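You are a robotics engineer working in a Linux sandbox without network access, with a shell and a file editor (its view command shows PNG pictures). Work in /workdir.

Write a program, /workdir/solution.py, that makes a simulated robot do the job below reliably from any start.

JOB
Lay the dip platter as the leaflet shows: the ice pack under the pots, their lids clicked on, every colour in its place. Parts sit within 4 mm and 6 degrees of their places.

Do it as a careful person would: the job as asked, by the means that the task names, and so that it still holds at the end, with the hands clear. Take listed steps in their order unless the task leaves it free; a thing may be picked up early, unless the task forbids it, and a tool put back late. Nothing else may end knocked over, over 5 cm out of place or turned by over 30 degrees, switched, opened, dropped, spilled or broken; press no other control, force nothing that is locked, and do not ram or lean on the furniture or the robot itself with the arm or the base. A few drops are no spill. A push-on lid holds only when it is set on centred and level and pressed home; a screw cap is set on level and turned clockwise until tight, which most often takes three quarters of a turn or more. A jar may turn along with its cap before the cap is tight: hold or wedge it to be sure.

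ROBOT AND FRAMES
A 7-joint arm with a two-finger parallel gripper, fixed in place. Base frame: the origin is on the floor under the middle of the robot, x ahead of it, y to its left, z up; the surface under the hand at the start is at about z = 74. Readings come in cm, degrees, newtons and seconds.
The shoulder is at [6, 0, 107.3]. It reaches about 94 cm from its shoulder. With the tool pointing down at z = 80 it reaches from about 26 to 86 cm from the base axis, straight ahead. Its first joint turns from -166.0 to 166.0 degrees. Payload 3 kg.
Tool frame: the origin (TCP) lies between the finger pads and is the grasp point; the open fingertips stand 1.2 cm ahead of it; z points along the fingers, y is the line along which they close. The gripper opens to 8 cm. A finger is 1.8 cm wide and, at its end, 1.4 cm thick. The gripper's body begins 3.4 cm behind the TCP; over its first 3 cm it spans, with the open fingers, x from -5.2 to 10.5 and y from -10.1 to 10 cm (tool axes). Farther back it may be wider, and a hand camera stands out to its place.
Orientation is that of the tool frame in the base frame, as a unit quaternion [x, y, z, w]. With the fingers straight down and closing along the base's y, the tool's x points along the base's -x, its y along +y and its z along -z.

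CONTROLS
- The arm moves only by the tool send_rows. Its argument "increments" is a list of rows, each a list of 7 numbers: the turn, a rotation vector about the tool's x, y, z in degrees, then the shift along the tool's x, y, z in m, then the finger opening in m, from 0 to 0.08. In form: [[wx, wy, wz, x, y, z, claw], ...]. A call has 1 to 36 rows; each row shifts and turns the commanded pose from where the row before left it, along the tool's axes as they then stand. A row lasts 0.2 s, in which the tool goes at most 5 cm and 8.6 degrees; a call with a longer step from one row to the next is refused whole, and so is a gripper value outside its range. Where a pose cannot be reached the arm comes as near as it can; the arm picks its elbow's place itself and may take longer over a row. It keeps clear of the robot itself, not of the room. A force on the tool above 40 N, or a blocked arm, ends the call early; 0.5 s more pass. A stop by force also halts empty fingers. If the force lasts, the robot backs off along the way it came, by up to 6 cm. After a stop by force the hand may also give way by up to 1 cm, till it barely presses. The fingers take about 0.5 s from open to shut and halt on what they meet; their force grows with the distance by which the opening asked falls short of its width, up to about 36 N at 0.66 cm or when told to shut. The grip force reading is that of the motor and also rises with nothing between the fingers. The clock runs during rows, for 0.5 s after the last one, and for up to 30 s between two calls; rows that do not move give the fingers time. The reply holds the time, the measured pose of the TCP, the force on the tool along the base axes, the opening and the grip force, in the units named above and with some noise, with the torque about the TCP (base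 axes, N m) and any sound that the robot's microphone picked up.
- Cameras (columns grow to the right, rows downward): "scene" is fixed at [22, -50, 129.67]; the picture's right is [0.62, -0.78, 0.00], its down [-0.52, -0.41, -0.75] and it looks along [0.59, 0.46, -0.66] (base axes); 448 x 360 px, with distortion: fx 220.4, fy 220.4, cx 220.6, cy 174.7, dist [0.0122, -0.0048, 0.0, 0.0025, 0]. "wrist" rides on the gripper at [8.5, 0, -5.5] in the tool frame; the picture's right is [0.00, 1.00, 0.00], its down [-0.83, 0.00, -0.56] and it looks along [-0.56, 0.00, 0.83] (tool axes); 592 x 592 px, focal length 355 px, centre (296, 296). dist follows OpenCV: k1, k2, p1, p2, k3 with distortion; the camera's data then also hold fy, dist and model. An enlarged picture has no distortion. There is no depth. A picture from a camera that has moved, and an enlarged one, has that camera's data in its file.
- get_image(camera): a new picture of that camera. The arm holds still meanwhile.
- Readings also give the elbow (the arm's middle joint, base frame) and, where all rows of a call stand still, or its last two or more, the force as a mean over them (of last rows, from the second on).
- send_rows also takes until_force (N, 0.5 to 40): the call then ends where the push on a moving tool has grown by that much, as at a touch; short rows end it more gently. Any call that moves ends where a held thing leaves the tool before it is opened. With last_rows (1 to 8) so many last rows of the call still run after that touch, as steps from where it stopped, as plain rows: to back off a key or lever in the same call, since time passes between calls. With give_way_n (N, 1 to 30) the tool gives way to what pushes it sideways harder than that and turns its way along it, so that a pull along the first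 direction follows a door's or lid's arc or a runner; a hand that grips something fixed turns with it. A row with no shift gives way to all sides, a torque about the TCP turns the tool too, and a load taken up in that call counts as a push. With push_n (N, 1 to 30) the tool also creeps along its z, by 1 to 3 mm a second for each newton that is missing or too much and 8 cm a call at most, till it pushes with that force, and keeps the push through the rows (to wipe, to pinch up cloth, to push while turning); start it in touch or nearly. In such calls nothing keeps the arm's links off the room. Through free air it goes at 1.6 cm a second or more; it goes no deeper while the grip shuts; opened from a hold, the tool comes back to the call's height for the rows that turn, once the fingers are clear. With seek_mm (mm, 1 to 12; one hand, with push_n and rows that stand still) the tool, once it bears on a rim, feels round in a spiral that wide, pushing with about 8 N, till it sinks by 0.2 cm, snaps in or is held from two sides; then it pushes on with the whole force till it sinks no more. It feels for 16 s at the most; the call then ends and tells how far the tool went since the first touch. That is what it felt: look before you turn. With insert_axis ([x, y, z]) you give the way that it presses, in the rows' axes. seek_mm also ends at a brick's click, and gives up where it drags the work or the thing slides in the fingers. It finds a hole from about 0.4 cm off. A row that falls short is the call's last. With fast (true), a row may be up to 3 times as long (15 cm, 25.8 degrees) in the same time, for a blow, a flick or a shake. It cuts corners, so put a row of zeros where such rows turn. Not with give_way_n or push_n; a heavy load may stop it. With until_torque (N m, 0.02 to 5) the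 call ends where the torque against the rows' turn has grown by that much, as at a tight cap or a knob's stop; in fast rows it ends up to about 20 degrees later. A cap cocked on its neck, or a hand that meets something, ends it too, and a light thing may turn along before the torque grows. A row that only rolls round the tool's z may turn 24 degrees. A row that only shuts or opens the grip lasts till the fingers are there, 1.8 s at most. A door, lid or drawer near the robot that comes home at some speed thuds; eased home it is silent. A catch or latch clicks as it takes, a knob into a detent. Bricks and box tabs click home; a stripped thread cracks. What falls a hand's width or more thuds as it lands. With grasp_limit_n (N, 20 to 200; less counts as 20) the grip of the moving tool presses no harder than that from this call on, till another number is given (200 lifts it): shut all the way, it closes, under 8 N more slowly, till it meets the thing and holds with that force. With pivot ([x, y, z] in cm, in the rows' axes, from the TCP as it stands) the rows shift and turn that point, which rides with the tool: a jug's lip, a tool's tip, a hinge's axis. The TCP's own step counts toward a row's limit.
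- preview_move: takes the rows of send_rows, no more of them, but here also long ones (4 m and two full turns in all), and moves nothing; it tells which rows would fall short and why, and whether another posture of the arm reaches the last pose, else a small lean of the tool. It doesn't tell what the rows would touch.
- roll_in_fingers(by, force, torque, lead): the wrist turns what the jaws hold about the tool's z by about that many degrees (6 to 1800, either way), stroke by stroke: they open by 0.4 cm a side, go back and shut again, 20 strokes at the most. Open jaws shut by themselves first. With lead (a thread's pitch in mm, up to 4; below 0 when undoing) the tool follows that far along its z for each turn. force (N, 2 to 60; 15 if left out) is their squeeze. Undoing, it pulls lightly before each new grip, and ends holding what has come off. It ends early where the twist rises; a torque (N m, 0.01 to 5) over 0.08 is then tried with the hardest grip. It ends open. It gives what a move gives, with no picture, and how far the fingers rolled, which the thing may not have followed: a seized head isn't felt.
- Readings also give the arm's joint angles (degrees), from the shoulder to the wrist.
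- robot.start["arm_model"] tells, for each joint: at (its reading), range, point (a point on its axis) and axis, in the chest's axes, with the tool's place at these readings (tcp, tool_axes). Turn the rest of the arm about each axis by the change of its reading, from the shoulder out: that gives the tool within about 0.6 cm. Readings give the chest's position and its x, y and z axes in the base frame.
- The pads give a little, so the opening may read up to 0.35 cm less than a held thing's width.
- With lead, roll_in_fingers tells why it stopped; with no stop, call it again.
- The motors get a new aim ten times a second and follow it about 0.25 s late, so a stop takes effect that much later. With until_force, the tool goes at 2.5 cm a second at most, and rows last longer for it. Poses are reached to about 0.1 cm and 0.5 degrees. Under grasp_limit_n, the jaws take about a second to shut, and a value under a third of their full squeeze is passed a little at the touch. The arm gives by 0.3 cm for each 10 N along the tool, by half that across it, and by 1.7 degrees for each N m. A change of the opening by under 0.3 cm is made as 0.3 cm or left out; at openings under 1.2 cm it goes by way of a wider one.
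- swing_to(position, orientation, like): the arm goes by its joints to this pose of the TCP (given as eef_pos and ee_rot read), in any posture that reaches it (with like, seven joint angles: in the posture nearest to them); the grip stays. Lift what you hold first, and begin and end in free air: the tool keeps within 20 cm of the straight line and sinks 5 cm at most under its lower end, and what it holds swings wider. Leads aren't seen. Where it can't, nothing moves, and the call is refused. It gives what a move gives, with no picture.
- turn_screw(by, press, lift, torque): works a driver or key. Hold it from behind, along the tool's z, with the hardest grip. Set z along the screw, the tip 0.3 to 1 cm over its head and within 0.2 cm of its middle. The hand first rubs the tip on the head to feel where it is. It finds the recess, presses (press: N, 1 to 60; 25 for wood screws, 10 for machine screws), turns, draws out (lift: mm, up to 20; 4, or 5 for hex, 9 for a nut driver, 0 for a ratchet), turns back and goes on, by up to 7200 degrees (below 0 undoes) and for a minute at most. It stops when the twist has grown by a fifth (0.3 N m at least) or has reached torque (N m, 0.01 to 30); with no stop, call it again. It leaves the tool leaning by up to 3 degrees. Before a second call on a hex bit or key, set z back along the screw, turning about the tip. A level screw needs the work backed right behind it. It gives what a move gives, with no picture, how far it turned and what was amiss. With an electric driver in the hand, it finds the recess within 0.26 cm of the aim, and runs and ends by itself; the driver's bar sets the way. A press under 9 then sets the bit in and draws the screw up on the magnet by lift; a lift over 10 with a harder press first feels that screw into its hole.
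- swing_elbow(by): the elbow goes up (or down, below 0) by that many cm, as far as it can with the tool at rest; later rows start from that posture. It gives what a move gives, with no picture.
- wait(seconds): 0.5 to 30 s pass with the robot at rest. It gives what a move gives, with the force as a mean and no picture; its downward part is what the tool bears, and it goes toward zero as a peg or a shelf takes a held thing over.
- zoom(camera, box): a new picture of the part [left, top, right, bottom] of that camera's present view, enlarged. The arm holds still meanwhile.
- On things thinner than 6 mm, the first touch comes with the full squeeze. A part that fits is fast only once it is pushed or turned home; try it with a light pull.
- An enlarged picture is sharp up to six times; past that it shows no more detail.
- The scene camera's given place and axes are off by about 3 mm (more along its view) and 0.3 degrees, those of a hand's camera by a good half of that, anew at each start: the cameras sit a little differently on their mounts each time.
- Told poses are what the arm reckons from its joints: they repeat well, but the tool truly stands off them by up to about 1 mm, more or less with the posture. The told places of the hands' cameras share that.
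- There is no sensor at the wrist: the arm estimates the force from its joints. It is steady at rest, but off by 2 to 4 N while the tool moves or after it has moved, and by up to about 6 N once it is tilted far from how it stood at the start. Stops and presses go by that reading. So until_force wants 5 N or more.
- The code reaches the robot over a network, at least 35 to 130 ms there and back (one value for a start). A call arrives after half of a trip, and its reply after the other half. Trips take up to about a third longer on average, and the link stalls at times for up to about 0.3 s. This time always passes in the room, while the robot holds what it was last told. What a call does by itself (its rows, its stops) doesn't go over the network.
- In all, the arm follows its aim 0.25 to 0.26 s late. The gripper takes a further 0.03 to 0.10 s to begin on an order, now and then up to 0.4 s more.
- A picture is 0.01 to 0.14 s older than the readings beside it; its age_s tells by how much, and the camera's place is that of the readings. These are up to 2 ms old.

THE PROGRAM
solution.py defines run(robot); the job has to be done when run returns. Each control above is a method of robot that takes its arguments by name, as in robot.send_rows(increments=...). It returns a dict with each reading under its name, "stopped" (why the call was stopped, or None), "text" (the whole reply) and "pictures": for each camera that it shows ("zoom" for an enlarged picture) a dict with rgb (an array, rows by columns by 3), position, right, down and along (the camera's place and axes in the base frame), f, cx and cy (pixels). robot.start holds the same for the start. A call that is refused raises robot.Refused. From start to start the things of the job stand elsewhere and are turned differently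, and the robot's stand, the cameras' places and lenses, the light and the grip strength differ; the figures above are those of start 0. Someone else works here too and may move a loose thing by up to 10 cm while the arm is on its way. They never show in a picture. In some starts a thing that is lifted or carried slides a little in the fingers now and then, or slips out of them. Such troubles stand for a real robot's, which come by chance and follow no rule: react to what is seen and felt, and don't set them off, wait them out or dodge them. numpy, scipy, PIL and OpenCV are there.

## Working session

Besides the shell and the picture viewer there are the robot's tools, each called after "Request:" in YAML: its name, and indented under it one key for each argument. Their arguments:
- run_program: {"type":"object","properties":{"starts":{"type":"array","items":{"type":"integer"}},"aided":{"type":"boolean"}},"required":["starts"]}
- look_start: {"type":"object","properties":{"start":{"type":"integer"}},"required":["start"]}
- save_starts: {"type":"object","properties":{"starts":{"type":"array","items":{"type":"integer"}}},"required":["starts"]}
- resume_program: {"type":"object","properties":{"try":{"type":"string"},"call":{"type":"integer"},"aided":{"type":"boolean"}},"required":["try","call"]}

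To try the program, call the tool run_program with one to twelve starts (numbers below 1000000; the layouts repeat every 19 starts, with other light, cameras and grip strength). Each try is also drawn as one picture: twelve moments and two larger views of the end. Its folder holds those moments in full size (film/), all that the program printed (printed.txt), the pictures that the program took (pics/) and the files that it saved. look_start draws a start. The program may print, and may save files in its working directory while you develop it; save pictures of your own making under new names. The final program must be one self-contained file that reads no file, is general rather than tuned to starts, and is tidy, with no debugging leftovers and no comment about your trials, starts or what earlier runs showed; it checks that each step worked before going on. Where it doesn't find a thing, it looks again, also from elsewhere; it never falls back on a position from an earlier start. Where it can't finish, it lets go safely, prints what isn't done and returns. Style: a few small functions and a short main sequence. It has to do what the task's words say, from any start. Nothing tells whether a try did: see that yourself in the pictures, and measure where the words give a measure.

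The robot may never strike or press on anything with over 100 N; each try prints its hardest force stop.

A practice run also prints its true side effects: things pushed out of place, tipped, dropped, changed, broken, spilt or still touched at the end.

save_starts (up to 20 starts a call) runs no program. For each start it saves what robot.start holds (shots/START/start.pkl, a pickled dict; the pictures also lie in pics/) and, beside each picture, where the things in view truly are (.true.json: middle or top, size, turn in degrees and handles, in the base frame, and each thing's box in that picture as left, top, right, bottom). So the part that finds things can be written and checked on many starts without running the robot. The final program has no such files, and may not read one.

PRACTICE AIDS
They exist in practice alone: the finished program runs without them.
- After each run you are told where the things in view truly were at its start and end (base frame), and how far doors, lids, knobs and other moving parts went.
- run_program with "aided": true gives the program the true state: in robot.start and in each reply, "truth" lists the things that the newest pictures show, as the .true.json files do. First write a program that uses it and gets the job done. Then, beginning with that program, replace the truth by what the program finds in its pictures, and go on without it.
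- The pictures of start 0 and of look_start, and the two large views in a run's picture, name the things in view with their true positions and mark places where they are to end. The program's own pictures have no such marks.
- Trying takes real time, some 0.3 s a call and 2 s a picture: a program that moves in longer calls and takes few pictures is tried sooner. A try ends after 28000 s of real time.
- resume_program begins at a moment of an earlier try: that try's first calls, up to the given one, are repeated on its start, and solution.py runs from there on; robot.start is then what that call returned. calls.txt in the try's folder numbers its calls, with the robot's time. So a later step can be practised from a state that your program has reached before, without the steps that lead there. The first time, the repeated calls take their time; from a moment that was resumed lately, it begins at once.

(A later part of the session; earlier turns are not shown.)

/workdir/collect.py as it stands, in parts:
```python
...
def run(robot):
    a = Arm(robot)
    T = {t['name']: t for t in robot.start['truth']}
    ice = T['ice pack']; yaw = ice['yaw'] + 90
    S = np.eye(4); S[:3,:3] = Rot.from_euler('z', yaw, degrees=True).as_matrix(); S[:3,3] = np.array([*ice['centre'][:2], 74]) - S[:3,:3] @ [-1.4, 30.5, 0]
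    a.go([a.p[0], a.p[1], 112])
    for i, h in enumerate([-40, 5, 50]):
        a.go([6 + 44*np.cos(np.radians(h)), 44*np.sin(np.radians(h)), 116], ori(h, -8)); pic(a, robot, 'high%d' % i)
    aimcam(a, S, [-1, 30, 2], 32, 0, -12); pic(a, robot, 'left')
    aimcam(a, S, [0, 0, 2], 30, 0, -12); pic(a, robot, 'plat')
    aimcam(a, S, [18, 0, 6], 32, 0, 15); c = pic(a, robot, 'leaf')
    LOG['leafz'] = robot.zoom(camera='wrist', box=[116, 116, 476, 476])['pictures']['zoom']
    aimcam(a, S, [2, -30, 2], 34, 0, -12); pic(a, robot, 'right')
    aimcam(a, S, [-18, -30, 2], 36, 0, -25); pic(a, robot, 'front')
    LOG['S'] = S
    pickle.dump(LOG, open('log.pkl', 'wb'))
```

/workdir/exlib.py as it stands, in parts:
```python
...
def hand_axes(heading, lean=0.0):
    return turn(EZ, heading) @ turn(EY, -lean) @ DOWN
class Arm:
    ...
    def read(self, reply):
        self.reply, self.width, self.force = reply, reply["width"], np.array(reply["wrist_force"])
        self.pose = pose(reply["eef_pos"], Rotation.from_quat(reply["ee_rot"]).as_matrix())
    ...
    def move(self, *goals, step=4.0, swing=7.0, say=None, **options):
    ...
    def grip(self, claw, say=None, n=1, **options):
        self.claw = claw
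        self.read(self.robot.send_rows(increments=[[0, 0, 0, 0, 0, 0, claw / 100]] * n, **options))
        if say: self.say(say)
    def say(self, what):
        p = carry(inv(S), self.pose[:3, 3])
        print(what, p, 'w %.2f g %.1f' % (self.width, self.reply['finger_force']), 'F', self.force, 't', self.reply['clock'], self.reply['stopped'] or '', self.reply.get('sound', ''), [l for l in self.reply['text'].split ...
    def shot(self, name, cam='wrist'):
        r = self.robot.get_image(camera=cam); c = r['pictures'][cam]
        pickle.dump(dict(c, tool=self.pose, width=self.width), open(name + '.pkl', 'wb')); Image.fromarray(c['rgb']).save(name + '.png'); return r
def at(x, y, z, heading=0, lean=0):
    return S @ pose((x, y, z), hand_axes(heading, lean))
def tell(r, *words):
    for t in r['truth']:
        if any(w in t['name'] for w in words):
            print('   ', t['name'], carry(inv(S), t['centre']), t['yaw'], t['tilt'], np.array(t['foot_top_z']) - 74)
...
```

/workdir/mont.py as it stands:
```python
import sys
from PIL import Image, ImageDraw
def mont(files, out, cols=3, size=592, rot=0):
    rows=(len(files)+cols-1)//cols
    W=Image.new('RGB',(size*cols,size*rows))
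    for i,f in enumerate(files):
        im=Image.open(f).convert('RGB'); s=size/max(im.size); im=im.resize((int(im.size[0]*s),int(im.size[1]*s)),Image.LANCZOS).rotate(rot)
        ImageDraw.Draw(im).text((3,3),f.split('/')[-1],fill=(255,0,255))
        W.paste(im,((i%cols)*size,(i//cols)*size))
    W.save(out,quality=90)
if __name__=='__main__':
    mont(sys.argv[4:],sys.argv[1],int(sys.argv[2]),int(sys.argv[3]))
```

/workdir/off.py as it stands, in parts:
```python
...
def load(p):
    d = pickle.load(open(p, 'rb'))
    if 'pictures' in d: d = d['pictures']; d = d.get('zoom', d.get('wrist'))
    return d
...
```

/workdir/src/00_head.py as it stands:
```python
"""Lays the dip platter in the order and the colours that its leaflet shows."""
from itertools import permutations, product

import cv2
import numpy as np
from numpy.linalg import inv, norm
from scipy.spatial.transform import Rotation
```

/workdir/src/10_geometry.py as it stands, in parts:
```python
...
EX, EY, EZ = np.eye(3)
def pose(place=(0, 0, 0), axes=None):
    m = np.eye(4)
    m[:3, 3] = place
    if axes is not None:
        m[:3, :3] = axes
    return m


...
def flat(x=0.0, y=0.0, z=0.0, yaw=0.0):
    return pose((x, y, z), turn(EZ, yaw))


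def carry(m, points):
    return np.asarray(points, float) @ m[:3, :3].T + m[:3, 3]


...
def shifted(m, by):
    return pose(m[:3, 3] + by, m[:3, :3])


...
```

Request:
resume_program:
  try: "010_start0"
  call: 67
  aided: true

```text
start 0: the program ran to its end; ended at 121 s after 32 calls; force stops 0; side effects: none; picture: runs/012_start0/film.png
truly, at the start (base frame, cm): bamboo platter middle [67.8, 5.5, 76.4], turned -90.0 degrees; ice pack middle [66.7, 36.0, 75.7], turned -90.0 degrees; pot holder middle [75.5, 36.0, 77.2], turned -90.0 degrees; blue dip pot middle [75.9, -15.0, 77.4], turned -90.0 degrees; green dip pot middle [75.9, -22.5, 77.4], turned -90.0 degrees; red dip pot middle [79.5, -29.1, 77.4], turned 175.0 degrees; dip spoon middle [76.1, -36.5, 80.4], turned -90.0 degrees; dip spoon middle [68.6, -36.5, 80.4], turned -90.0 degrees; white divider middle [60.5, 42.5, 76.2], turned -90.0 degrees; white divider middle [60.5, 29.5, 76.2], turned -90.0 degrees; white divider middle [56.5, 42.5, 76.2], turned -90.0 degrees; white divider middle [56.5, 29.5, 76.2], turned -90.0 degrees; carrot bundle middle [58.7, -25.0, 76.5], turned -90.0 degrees; cucumber bundle middle [46.6, -31.8, 75.7], turned 118.0 degrees; red pepper bundle middle [58.7, -19.5, 76.5], turned -90.0 degrees; white radish bundle middle [58.7, -14.0, 76.5], turned -90.0 degrees
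truly, at the end (base frame, cm): bamboo platter middle [67.8, 5.5, 76.4], turned -90.0 degrees; ice pack middle [72.8, 5.6, 75.7], turned -90.0 degrees; pot holder middle [72.9, 5.5, 79.4], turned -90.0 degrees; blue dip pot middle [72.7, 5.5, 79.2], turned -30.0 degrees; green dip pot middle [75.9, -22.5, 77.4], turned -90.0 degrees; red dip pot middle [79.5, -29.1, 77.4], turned 175.0 degrees; dip spoon middle [76.1, -36.5, 80.4], turned -90.0 degrees; dip spoon middle [68.6, -36.5, 80.4], turned -90.0 degrees; white divider middle [60.5, 42.5, 76.2], turned -90.0 degrees; white divider middle [60.5, 29.5, 76.2], turned -90.0 degrees; white divider middle [56.5, 42.5, 76.2], turned -90.0 degrees; white divider middle [56.5, 29.5, 76.2], turned -90.0 degrees; carrot bundle middle [58.7, -25.0, 76.5], turned -90.0 degrees; cucumber bundle middle [46.6, -31.8, 75.7], turned 118.0 degrees; red pepper bundle middle [58.7, -19.5, 76.6], turned -90.0 degrees; white radish bundle middle [58.6, -14.0, 76.5], turned -90.0 degrees
 tool changed by as much as was asked; the commanded pose now lies on the row's line, as far along as the tool got  
['bamboo platter', 'ice pack', 'pot holder', 'blue dip pot', 'green dip pot', 'red dip pot', 'dip spoon', 'dip spoon', 'white divider', 'white divider', 'white divider', 'white divider', 'carrot bundle', 'cucumber bundle', 'red pepper bundle', 'white radish bundle']
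    blue dip pot [4.7 0.1 5.2] -30.0 0 [2.6 7.8]
touch [4.69 0.08 9.72] w 1.03 g 0.1 F [ 0.1 -0.6  1.9] t 103.5 stopped in row 7: the force on the tool changed by as much as was asked; the commanded pose now lies on the row's line, as far along as the tool got  
press [4.71 0.07 9.71] w 1.03 g 0.3 F [-1.1 -1.   6.4] t 104.3   
  extra: []
press [4.72 0.06 9.7 ] w 1.03 g 0.1 F [-1.8 -0.4 11.1] t 105.1   
  extra: []
press [4.77 0.03 9.68] w 1.03 g 0.1 F [-3.6 -1.1 16.2] t 105.9   
  extra: []
press [4.81 0.05 9.59] w 1.03 g 0.3 F [-5.4 -1.2 19.2] t 106.7   
  extra: ['heard: snap']
press [4.85 0.06 9.58] w 1.03 g 0.3 F [-5.8 -2.6 24. ] t 107.5   
  extra: []
press [4.86 0.08 9.58] w 1.03 g 0.2 F [-6.2 -1.8 28.9] t 108.3   
  extra: []
out [ 4.66  0.04 13.94] w 1.03 g 0.1 F [ 0.4 -1.  -1.3] t 110.3   
['bamboo platter', 'ice pack', 'pot holder', 'blue dip pot', 'green dip pot', 'red dip pot', 'dip spoon', 'dip spoon', 'white divider', 'white divider', 'white divider', 'white divider', 'carrot bundle', 'cucumber bundle', 'red pepper bundle', 'white radish bundle']
    blue dip pot [4.8 0.  5.2] -30.0 0 [2.6 7.8]
shut [4.69 0.03 8.37] w 5.48 g 35.8 F [ 1.5 -0.6 -0.7] t 115.3   
tug [4.66 0.03 9.35] w 5.48 g 35.4 F [-0.1 -1.  -2.8] t 116.7   
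  extra: []
['bamboo platter', 'ice pack', 'pot holder', 'blue dip pot', 'green dip pot', 'red dip pot', 'dip spoon', 'dip spoon', 'white divider', 'white divider', 'white divider', 'white divider', 'carrot bundle', 'cucumber bundle', 'red pepper bundle', 'white radish bundle']
    blue dip pot [4.6 0.  6.2] -30.0 0 [3.6 8.8]
back [4.66 0.02 8.38] w 5.48 g 36.2 F [ 0.4 -0.7  1.1] t 118.6 stopped in row 5: the force on the tool changed by as much as was asked; the commanded pose now lies on the row's line, as far along as the tool got  
['bamboo platter', 'ice pack', 'pot holder', 'blue dip pot', 'green dip pot', 'red dip pot', 'dip spoon', 'dip spoon', 'white divider', 'white divider', 'white divider', 'white divider', 'carrot bundle', 'cucumber bundle', 'red pepper bundle', 'white radish bundle']
    blue dip pot [4.6 0.  5.2] -30.0 0 [2.6 7.8]
```

```bash
cd /workdir && head -9 runs/012_start0/printed.txt | cut -c1-130; sed -i "s/self.reply.get('sound', ''), \[l for.*$/self.reply.get('heard', ''))/" exlib.py && sed -i "s/self.reply\['stopped'\] or ''/(self.reply['stopped'] or '')[:60]/" exlib.py && grep -n "def say" -A3 exlib.py
cat > ex5.py <<'E'
P = flat(67.8, 5.53, 74, 0.25)
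def on(x, y, z, heading=0, lean=0):
    return P @ pose((x, y, z), hand_axes(heading, lean))
def near(r, name, p):
    for t in r['truth']:
        if name in t['name'] and norm(np.array(t['centre'][:2]) - p[:2]) < 4: print('   ', name, carry(inv(P), t['centre']), t['yaw'], t['tilt'], np.array(t['foot_top_z']) - 74)
def run(robot):
    a = Arm(robot, 2)
    for k, (x, y, ty) in enumerate([(-11.6, 24, 2.64), (-7.6, 24, -2.64)]):
        a.claw = 2
        a.move(at(x, y, 14, 90), at(x, y, 7, 90)); a.shot('e%d0' % k)
        a.move(at(x, y, 3.4, 90), step=0.4, until_force=6, say='down')
        a.grip(0, 'shut')
        a.move(at(x, y, 10, 90), step=1.5, say='up'); a.shot('e%d1' % k)
        if not a.move(on(-4.6, ty, 12, 0), on(-4.6, ty, 6.2, 0), step=3, say='over'): return
        near(a.shot('e%d2' % k), 'divider', a.pose[:3, 3])
        a.move(on(-4.6, ty, 3.0, 0), step=0.25, until_force=6, say='in'); near(a.shot('e%d3' % k), 'divider', a.pose[:3, 3])
        a.grip(1.5)
        a.move(on(-4.6, ty, 14, 0), step=2, say='out'); near(a.shot('e%d4' % k), 'divider', a.pose[:3, 3])
    a.claw = 4.2
    a.move(at(-9.4, -30.5, 14, 0), at(-9.4, -30.5, 8, 0)); a.shot('f0')
    a.move(at(-9.4, -30.5, 3.0, 0), step=0.4, until_force=6, say='down')
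    a.grip(0, 'shut', grasp_limit_n=20); near(a.shot('f1'), 'carrot', a.pose[:3, 3])
    a.move(at(-9.4, -30.5, 12, 0), step=1.5, say='up'); near(a.shot('f2'), 'carrot', a.pose[:3, 3])
    if not a.move(on(-4.6, 0, 12, 0), on(-4.6, 0, 6.5, 0), step=3, say='over'): return
    a.move(on(-4.6, 0, 2.5, 0), step=0.25, until_force=6, say='in'); near(a.shot('f3'), 'carrot', a.pose[:3, 3])
    a.move(shifted(a.aim, 0.2 * EZ)); a.grip(a.width + 0.6); near(a.shot('f4'), 'carrot', a.pose[:3, 3])
    a.move(on(-4.6, 0, 14, 0), step=2, say='out'); near(a.shot('f5'), 'carrot', a.pose[:3, 3])
E
cat src/00_head.py src/10_geometry.py exlib.py ex5.py > solution.py; cat runs/011_start0/calls.txt | tail -2
```

```text
['bamboo platter', 'ice pack', 'pot holder', 'blue dip pot', 'green dip pot', 'red dip pot', 'dip spoon', 'dip spoon', 'white divi
    blue dip pot [4.7 0.1 5.2] -30.0 0 [2.6 7.8]
shut [4.72 0.01 8.44] w 5.48 g 36.2 F [ 0.  -0.7 -0.3] t 94.0   
tug [4.71 0.04 9.43] w 5.48 g 35.9 F [ 0.6 -0.5 -1. ] t 95.4   
  extra: []
['bamboo platter', 'ice pack', 'pot holder', 'blue dip pot', 'green dip pot', 'red dip pot', 'dip spoon', 'dip spoon', 'white divi
    blue dip pot [4.7 0.1 5.2] -30.0 0 [2.6 7.8]
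back [4.75 0.03 8.42] w 5.48 g 36.4 F [ 0.7 -2.   0.4] t 97.3 stopped in row 5: the force on the tool changed by as much as was as
['bamboo platter', 'ice pack', 'pot holder', 'blue dip pot', 'green dip pot', 'red dip pot', 'dip spoon', 'dip spoon', 'white divi
39:    def say(self, what):
40-        p = carry(inv(S), self.pose[:3, 3])
41-        print(what, p, 'w %.2f g %.1f' % (self.width, self.reply['finger_force']), 'F', self.force, 't', self.reply['clock'], (self.reply['stopped'] or '')[:60], self.reply.get('heard', ''))
42-    def shot(self, name, cam='wrist'):
96 130.5 s send_rows
97 130.6 s get_image
```

Request:
resume_program:
  try: "011_start0"
  call: 96
  aided: true

```text
start 0: the program ran to its end; ended at 193 s after 41 calls; force stops 0; side effects: none; picture: runs/013_start0/film.png
truly, at the start (base frame, cm): bamboo platter middle [67.8, 5.5, 76.4], turned -90.0 degrees; ice pack middle [66.7, 36.0, 75.7], turned -90.0 degrees; pot holder middle [75.5, 36.0, 77.2], turned -90.0 degrees; blue dip pot middle [75.9, -15.0, 77.4], turned -90.0 degrees; green dip pot middle [75.9, -22.5, 77.4], turned -90.0 degrees; red dip pot middle [79.5, -29.1, 77.4], turned 175.0 degrees; dip spoon middle [76.1, -36.5, 80.4], turned -90.0 degrees; dip spoon middle [68.6, -36.5, 80.4], turned -90.0 degrees; white divider middle [60.5, 42.5, 76.2], turned -90.0 degrees; white divider middle [60.5, 29.5, 76.2], turned -90.0 degrees; white divider middle [56.5, 42.5, 76.2], turned -90.0 degrees; white divider middle [56.5, 29.5, 76.2], turned -90.0 degrees; carrot bundle middle [58.7, -25.0, 76.5], turned -90.0 degrees; cucumber bundle middle [46.6, -31.8, 75.7], turned 118.0 degrees; red pepper bundle middle [58.7, -19.5, 76.5], turned -90.0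 degrees; white radish bundle middle [58.7, -14.0, 76.5], turned -90.0 degrees
truly, at the end (base frame, cm): bamboo platter middle [67.8, 5.5, 76.4], turned -90.0 degrees; ice pack middle [72.9, 5.6, 75.7], turned -90.0 degrees; pot holder middle [72.9, 5.6, 79.4], turned -90.0 degrees; blue dip pot middle [73.0, 5.6, 79.2], turned -30.0 degrees; green dip pot middle [75.9, -22.5, 77.4], turned -90.0 degrees; red dip pot middle [79.5, -29.1, 77.4], turned 175.0 degrees; dip spoon middle [76.1, -36.5, 80.4], turned -90.0 degrees; dip spoon middle [72.8, 1.2, 82.2], turned -90.0 degrees; white divider middle [60.5, 42.5, 76.2], turned -90.0 degrees; white divider middle [63.2, 2.9, 76.2], turned -180.0 degrees; white divider middle [56.5, 42.5, 76.2], turned -90.0 degrees; white divider middle [63.2, 8.1, 76.2], turned -180.0 degrees; carrot bundle middle [63.4, 5.5, 76.6], turned -90.0 degrees; cucumber bundle middle [46.6, -31.8, 75.7], turned 118.0 degrees; red pepper bundle middle [58.7, -19.5, 76.6], turned -90.0 degrees; white radish bundle middle [58.6, -14.0, 76.6], turned -90.0 degrees
down [-11.49  24.08   3.52] w 2.00 g 0.1 F [ 0.1 -0.5 -1.1] t 139.5  
shut [-11.5   24.08   3.53] w 0.33 g 36.5 F [-0.5  0.3 -1. ] t 140.5  
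up [-11.49  24.08  10.14] w 0.33 g 35.7 F [ 0.1 -1.  -2.3] t 142.1  
over [-4.88  2.72  6.19] w 0.33 g 36.4 F [-0.3 -0.3 -0.1] t 146.1  
    divider [-4.59  2.69  4.9 ] -179.0 0 [3.5 6.3]
in [-4.87  2.67  3.52] w 0.33 g 35.8 F [ 0.5 -0.4 -1.5] t 149.6 stopped in row 12: the force on the tool changed by as much  
    divider [-4.59  2.69  2.2 ] -180.0 0 [0.8 3.6]
out [-4.98  2.69 14.01] w 1.54 g 0.1 F [ 0.1 -0.5 -2.4] t 152.7  
    divider [-4.59  2.59  2.2 ] -180.0 0 [0.8 3.6]
down [-7.65 24.05  3.41] w 2.02 g 0.1 F [ 0.3 -1.3  0.1] t 159.5  
shut [-7.61 24.04  3.44] w 0.33 g 36.2 F [ 2.5 -1.  -1.2] t 160.5  
up [-7.64 23.99 10.05] w 0.33 g 36.1 F [ 0.4 -0.9 -0.6] t 162.1  
over [-4.86 -2.58  6.2 ] w 0.33 g 36.3 F [-0.3 -0.2 -1.3] t 166.1  
    divider [-4.61 -2.61  5.  ] -180.0 0 [3.5 6.4]
in [-4.9  -2.64  3.44] w 0.33 g 35.8 F [-0.3 -0.9 -0.6] t 169.8 stopped in row 13: the force on the tool changed by as much  
    divider [-4.61 -2.61  2.2 ] -180.0 0 [0.8 3.6]
out [-4.94 -2.58 13.99] w 1.54 g 0.1 F [ 0.9 -1.7 -1.4] t 173.0  
    divider [-4.61 -2.61  2.2 ] -180.0 0 [0.8 3.6]
down [ -9.52 -30.46   3.06] w 4.22 g 0.2 F [ 0.6 -0.1 -1.3] t 179.5  
shut [ -9.52 -30.45   3.07] w 3.37 g 17.9 F [ 0.7 -0.1 -1.3] t 180.8  
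    carrot [ -9.23 -30.39   2.5 ] -90.0 0 [0.8 4.3]
up [ -9.54 -30.36  12.14] w 3.37 g 17.7 F [ 0.3 -0.8 -1.9] t 183.1  
    carrot [ -9.23 -30.39  11.6 ] -90.0 0 [ 9.8 13.3]
over [-4.88  0.09  6.55] w 3.37 g 17.7 F [ 0.3 -0.7 -1.6] t 186.7  
in [-4.86  0.03  4.84] w 3.37 g 17.3 F [ 0.9 -0.7 -0.7] t 189.2 stopped in row 10: the force on the tool changed by as much  
    carrot [-4.4  -0.01  4.3 ] -90.0 0 [2.5 6. ]
    carrot [-4.4  -0.01  2.6 ] -90.0 0 [0.8 4.3]
out [-4.96  0.04 13.98] w 3.96 g 0.2 F [ 0.  -0.3 -1.5] t 193.3  
    carrot [-4.4  -0.01  2.6 ] -90.0 0 [0.8 4.3]
```

```bash
cd /workdir && python3 mont.py view/m.png 4 450 runs/013_start0/{e00,e01,e02,e03,e10,e12,e14,f0,f1,f2,f3,f5}.png
```

```text
(no output)
```

View /workdir/view/m.png

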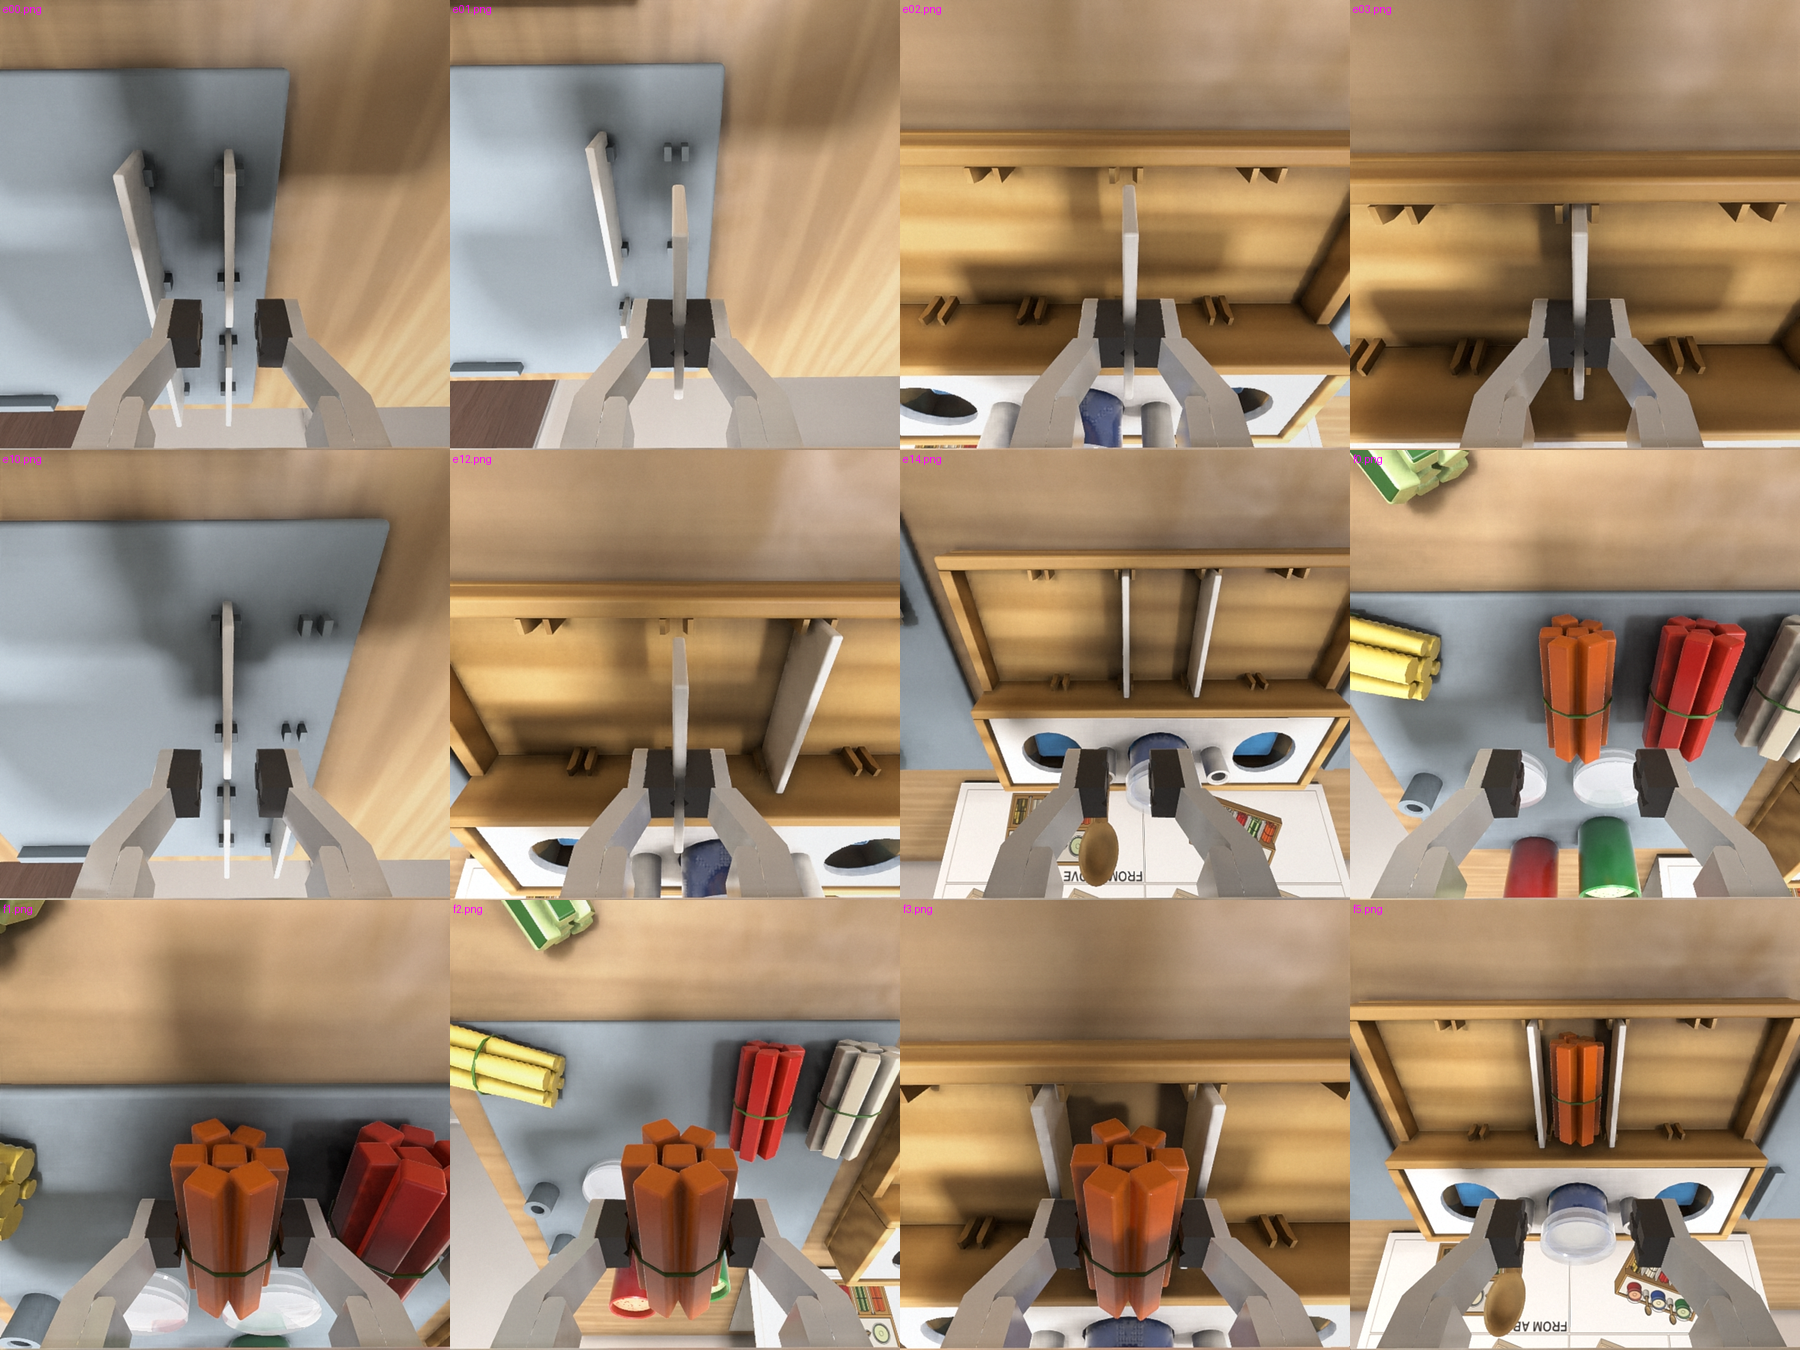

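```bash
cd /workdir && cat > ex1.py <<'E'
def run(robot):
    a = Arm(robot)
    a.move(at(-1.4, 30.5, 14, 90)); a.grip(6.2)
    a.move(at(-1.4, 30.5, 5, 90))
    a.move(at(-1.4, 30.5, 2.8, 90), step=0.4, until_force=6, say='down')
    a.grip(0, 'shut')
    a.move(at(-1.4, 30.5, 10, 90), step=1.5, say='up'); tell(a.shot('a3'), 'ice', 'holder')
    if not a.move(at(4.7, 0, 10, 90), at(4.7, 0, 7.2, 90), step=3, say='over'): return
    tell(a.shot('a4'), 'ice', 'platter')
    r = robot.zoom(camera='scene', box=[0, 0, 40, 40]); print([t['name'] for t in r['truth']])
    r = robot.get_image(camera='wrist'); print([t['name'] for t in r['truth']])
E
cat src/00_head.py src/10_geometry.py exlib.py ex1.py > solution.py
```

```text
(no output)
```

Request:
run_program:
  starts: [0]
  aided: true

```text
start 0: the program ran to its end; ended at 14 s after 11 calls; force stops 0; side effects: dip ice is still touched; picture: runs/014_start0/film.png
truly, at the start (base frame, cm): bamboo platter middle [67.8, 5.5, 76.4], turned -90.0 degrees; ice pack middle [66.7, 36.0, 75.7], turned -90.0 degrees; pot holder middle [75.5, 36.0, 77.2], turned -90.0 degrees; blue dip pot middle [75.9, -15.0, 77.4], turned -90.0 degrees; green dip pot middle [75.9, -22.5, 77.4], turned -90.0 degrees; red dip pot middle [79.5, -29.1, 77.4], turned 175.0 degrees; dip spoon middle [76.1, -36.5, 80.4], turned -90.0 degrees; dip spoon middle [68.6, -36.5, 80.4], turned -90.0 degrees; white divider middle [60.5, 42.5, 76.2], turned -90.0 degrees; white divider middle [60.5, 29.5, 76.2], turned -90.0 degrees; white divider middle [56.5, 42.5, 76.2], turned -90.0 degrees; white divider middle [56.5, 29.5, 76.2], turned -90.0 degrees; carrot bundle middle [58.7, -25.0, 76.5], turned -90.0 degrees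; cucumber bundle middle [46.6, -31.8, 75.7], turned 118.0 degrees; red pepper bundle middle [58.7, -19.5, 76.5], turned -90.0 degrees; white radish bundle middle [58.7, -14.0, 76.5], turned -90.0 degrees
truly, at the end (base frame, cm): bamboo platter middle [67.8, 5.5, 76.4], turned -90.0 degrees; ice pack middle [72.7, 5.6, 80.1], turned -90.0 degrees; pot holder middle [75.5, 36.0, 77.2], turned -90.0 degrees; blue dip pot middle [75.9, -15.0, 77.4], turned -90.0 degrees; green dip pot middle [75.9, -22.5, 77.4], turned -90.0 degrees; red dip pot middle [79.5, -29.1, 77.4], turned 175.0 degrees; dip spoon middle [76.1, -36.5, 80.4], turned -90.0 degrees; dip spoon middle [68.6, -36.5, 80.4], turned -90.0 degrees; white divider middle [60.5, 42.5, 76.2], turned -90.0 degrees; white divider middle [60.5, 29.5, 76.2], turned -90.0 degrees; white divider middle [56.5, 42.5, 76.2], turned -90.0 degrees; white divider middle [56.5, 29.5, 76.2], turned -90.0 degrees; carrot bundle middle [58.7, -25.0, 76.5], turned -90.0 degrees; cucumber bundle middle [46.6, -31.8, 75.7], turned 118.0 degrees; red pepper bundle middle [58.7, -19.5, 76.5], turned -90.0 degrees; white radish bundle middle [58.7, -14.0, 76.5], turned -90.0 degrees
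down [-1.41 30.48  2.78] w 6.20 g 0.1 F [ 0.4 -0.8  0.1] t 7.2  
shut [-1.42 30.48  2.79] w 5.57 g 36.2 F [ 0.9 -1.3 -0.8] t 8.7  
up [-1.42 30.44  9.96] w 5.57 g 35.4 F [ 0.3  0.1 -3.5] t 10.3  
    ice pack [-1.4 30.5  8.9] -90.0 0 [8.  9.8]
    pot holder [ 7.4 30.5  3.2] -90.0 0 [1.8 4.6]
over [4.65 0.   7.19] w 5.57 g 35.9 F [ 0.3 -0.3 -3.4] t 13.8  
    bamboo platter [-0.3  0.   2.4] -90.0 0 [0.  4.8]
    ice pack [4.6 0.1 6.1] -90.0 0 [5.2 7. ]
['bamboo platter', 'ice pack', 'pot holder', 'blue dip pot', 'green dip pot', 'red dip pot', 'dip spoon', 'dip spoon', 'white divider', 'white divider', 'white divider', 'white divider', 'carrot bundle', 'cucumber bundle', 'red pepper bundle', 'white radish bundle']
['bamboo platter', 'ice pack', 'pot holder', 'blue dip pot', 'green dip pot', 'red dip pot', 'dip spoon', 'dip spoon', 'white divider', 'white divider', 'white divider', 'white divider', 'carrot bundle', 'cucumber bundle', 'red pepper bundle', 'white radish bundle']
```

```bash
cd /workdir && cat > logs.py <<'E'
import pickle, glob, numpy as np
def logs():
    out = {}
    for f in sorted(glob.glob('runs/*/log.pkl')):
        out[int(f.split('start')[1].split('/')[0])] = f
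    return out
def get(n): return pickle.load(open(logs()[n], 'rb'))
E
python3 - <<'E'
exec(open('src/00_head.py').read()); exec(open('src/10_geometry.py').read())
from logs import *
from PIL import Image
import os
np.set_printoptions(precision=3,suppress=True,linewidth=160)
fs=[]
for n in range(19,29):
    L=get(n)
    Image.fromarray(L['right']['rgb']).save('view/t_%d.png'%n); fs.append('view/t_%d.png'%n)
    if n<22:
      for k in ['high0','high2','left','leaf','front']:
        c=L[k]; told=pose(c['position'],np.column_stack([c['right'],c['down'],c['along']]))
        m=inv(pose(c['eef'],c['R']))@told
        print(n,k,m[:3,3],m[:3,2], c['f'], c['cx'], c.get('age_s'))
os.system('python3 mont.py view/m.png 5 380 '+' '.join(fs))
E
```

```text
19 high0 [ 8.536 -0.034 -5.468] [-0.563  0.005  0.826] 355.0 296.0 0.11
19 high2 [ 8.559  0.059 -5.506] [-0.564  0.     0.825] 355.0 296.0 0.104
19 left [ 8.56  -0.022 -5.449] [-0.565  0.002  0.826] 355.0 296.0 0.104
19 leaf [ 8.591  0.016 -5.481] [-0.564  0.001  0.826] 355.0 296.0 0.096
19 front [ 8.528 -0.024 -5.439] [-0.563  0.001  0.826] 355.0 296.0 0.095
20 high0 [ 8.566  0.005 -5.485] [-0.562 -0.     0.827] 355.0 296.0 0.029
20 high2 [ 8.534  0.004 -5.475] [-0.561  0.002  0.828] 355.0 296.0 0.024
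20 left [ 8.56  -0.011 -5.462] [-0.563  0.001  0.827] 355.0 296.0 0.023
20 leaf [ 8.576 -0.009 -5.497] [-0.563  0.001  0.826] 355.0 296.0 0.015
20 front [ 8.545  0.027 -5.468] [-0.562  0.     0.827] 355.0 296.0 0.044
21 high0 [ 8.484 -0.068 -5.444] [-0.563  0.001  0.827] 355.0 296.0 0.018
21 high2 [ 8.578 -0.052 -5.421] [-0.562  0.003  0.827] 355.0 296.0 0.031
21 left [ 8.538 -0.075 -5.47 ] [-0.562 -0.     0.827] 355.0 296.0 0.045
21 leaf [ 8.556 -0.04  -5.492] [-0.562  0.     0.827] 355.0 296.0 0.033
21 front [ 8.499 -0.052 -5.464] [-0.561  0.001  0.828] 355.0 296.0 0.029
```

View /workdir/view/m.png

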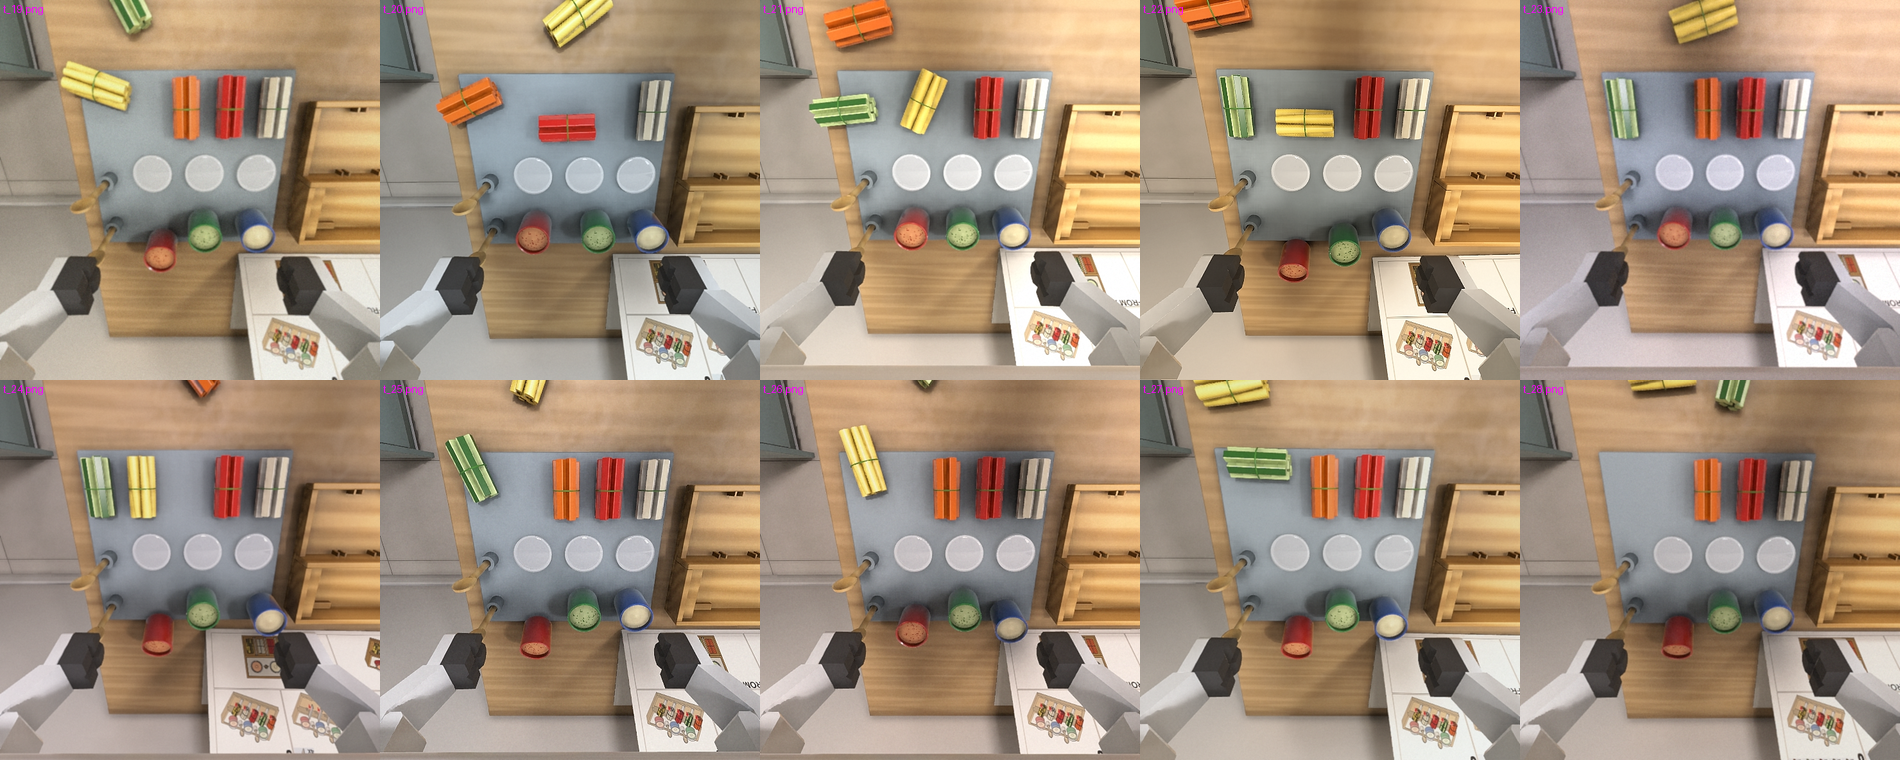

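```bash
cd /workdir && python3 - <<'E'
exec(open('src/00_head.py').read()); exec(open('src/10_geometry.py').read())
import pickle
np.set_printoptions(precision=4,suppress=True,linewidth=160)
for n in range(0,19,2):
    s=pickle.load(open('shots/%d/start.pkl'%n,'rb')); c=s['pictures']['wrist']
    told=pose(c['position'],np.column_stack([c['right'],c['down'],c['along']]))
    m=inv(pose(s['eef_pos'],Rotation.from_quat(s['ee_rot']).as_matrix()))@told
    print(n,s['eef_pos'],s['ee_rot'],m[:3,3],m[:3,2],m[:3,0],c['f'],s['width'],s['chest position'])
print(c['position'],c['along'],list(c))
import glob
for f in sorted(glob.glob('runs/013_start0/*.pkl')):
    c=pickle.load(open(f,'rb')); told=pose(c['position'],np.column_stack([c['right'],c['down'],c['along']]))
    m=inv(c['tool'])@told; print(f[-8:],m[:3,3],m[:3,2],m[:3,0])
E
sed -i 's/a.go(\[a.p\[0\], a.p\[1\], 112\])/a.go([a.p[0], a.p[1], 112])/; s/    c = robot.get_image(camera=.wrist.)\[.pictures.\]\[.wrist.\]$/    robot.wait(seconds=0.5); c = robot.get_image(camera="wrist")["pictures"]["wrist"]/' collect.py; sed -i 's/^        print(.go.*$//' lib0.py; cat lib0.py collect.py > solution.py; grep -n wait solution.py
```

```text
0 [50.79, 5.69, 98.81] [0.0, 1.0, 0.0, 0.0] [ 8.55  0.03 -5.5 ] [-0.5626  0.0008  0.8267] [ 0.0013  1.     -0.0001] 355.0 8.01 [-0.0, -0.01, 107.3]
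2 [38.24, -39.54, 103.91] [-0.001, 1.0, 0.0, 0.001] [ 8.5191 -0.003  -5.487 ] [-0.5606 -0.0006  0.828 ] [-0.0001  1.      0.0006] 355.0 8.0 [-0.01, -0.01, 107.3]
4 [43.04, 6.53, 98.78] [0.0, 1.0, 0.0, 0.0] [ 8.58  0.03 -5.46] [-0.5616  0.0001  0.8274] [0.0004 1.     0.0001] 355.0 8.0 [-0.01, 0.01, 107.3]
6 [47.7, 1.22, 98.59] [-0.001, 1.0, -0.001, 0.001] [ 8.4592 -0.074  -5.4868] [-0.5617  0.0008  0.8272] [ 0.0008  1.     -0.0005] 355.0 8.0 [0.0, -0.0, 107.31]
8 [38.51, 13.23, 108.92] [0.0, 1.0, 0.001, 0.0] [ 8.5     0.031  -5.4899] [-0.5614 -0.0006  0.8276] [0.     1.     0.0006] 355.0 8.0 [0.01, 0.0, 107.31]
10 [46.64, 13.35, 100.63] [0.0, 1.0, 0.0, 0.0] [ 8.51  0.07 -5.47] [-0.5628 -0.0007  0.8267] [0.0007 1.     0.0013] 355.0 8.0 [0.02, 0.01, 107.31]
12 [42.82, 3.06, 108.6] [0.0, 1.0, 0.0, 0.0] [ 8.57  0.04 -5.5 ] [-0.562   0.0011  0.8271] [ 0.0005  1.     -0.0009] 355.0 8.01 [0.0, -0.01, 107.3]
14 [38.46, -26.57, 99.99] [-0.001, 1.0, 0.0, 0.0] [ 8.5398  0.0971 -5.48  ] [-0.5634  0.0011  0.8263] [-0.0001  1.     -0.0014] 355.0 8.0 [-0.0, -0.01, 107.28]
16 [47.21, -19.83, 103.91] [-0.001, 1.0, 0.0, 0.0] [ 8.4698  0.0869 -5.47  ] [-0.5614 -0.0005  0.8275] [-0.0015  1.     -0.0005] 355.0 7.99 [-0.02, 0.01, 107.31]
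18 [40.61, 26.14, 99.59] [-0.001, 1.0, 0.0, 0.0] [ 8.5501 -0.0329 -5.49  ] [-0.562  -0.0007  0.8271] [-0.0019  1.     -0.0003] 355.0 8.01 [0.0, 0.01, 107.32]
[ 32.06  26.09 105.08] [ 0.562   0.0004 -0.8271] ['position', 'right', 'down', 'along', 'f', 'cx', 'cy', 'age_s', 'rgb']
/e00.pkl [ 8.5302  0.0813 -5.4398] [-0.5629  0.0013  0.8265] [ 0.0002  1.     -0.0014]
/e01.pkl [ 8.5102  0.0514 -5.4598] [-0.5628  0.0008  0.8265] [-0.001   1.     -0.0015]
/e02.pkl [ 8.5193 -0.0008 -5.4971] [-0.561   0.0009  0.8278] [ 0.0015  1.     -0.    ]
/e03.pkl [ 8.54   0.001 -5.48 ] [-0.5625  0.0007  0.8267] [0.0013 1.     0.    ]
/e04.pkl [ 8.53   0.011 -5.5  ] [-0.5627  0.0005  0.8267] [0.0014 1.     0.0003]
/e10.pkl [ 8.4754  0.07   -5.426 ] [-0.561   0.0014  0.8277] [ 0.0007  1.     -0.0012]
/e11.pkl [ 8.4932  0.0377 -5.454 ] [-0.562  -0.0003  0.8271] [-0.0001  1.      0.0003]
/e12.pkl [ 8.601   0.046  -5.4828] [-0.5623 -0.0006  0.827 ] [-0.0015  1.     -0.0004]
/e13.pkl [ 8.5509  0.0455 -5.4729] [-0.5621 -0.0004  0.8271] [-0.0013  1.     -0.0004]
/e14.pkl [ 8.559   0.04   -5.4871] [-0.5619  0.0002  0.8272] [ 0.0003  1.     -0.    ]
0/f0.pkl [ 8.5592  0.0329 -5.4371] [-0.5609  0.0014  0.8279] [ 0.0018  1.     -0.0005]
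0/f1.pkl [ 8.559   0.02   -5.4971] [-0.5617 -0.0001  0.8273] [0.0001 1.     0.0002]
0/f2.pkl [ 8.5491  0.01   -5.4671] [-0.5613  0.0004  0.8275] [0.0008 1.     0.0001]
0/f3.pkl [ 8.5591  0.05   -5.4771] [-0.5616  0.      0.8274] [ 0.0001  1.     -0.    ]
0/f4.pkl [ 8.539   0.03   -5.5171] [-0.5618  0.0002  0.8272] [-0.      1.     -0.0002]
0/f5.pkl [ 8.5191  0.01   -5.477 ] [-0.5622  0.0002  0.8269] [ 0.0002  1.     -0.0001]
47:    robot.wait(seconds=0.5); c = robot.get_image(camera="wrist")["pictures"]["wrist"]
```

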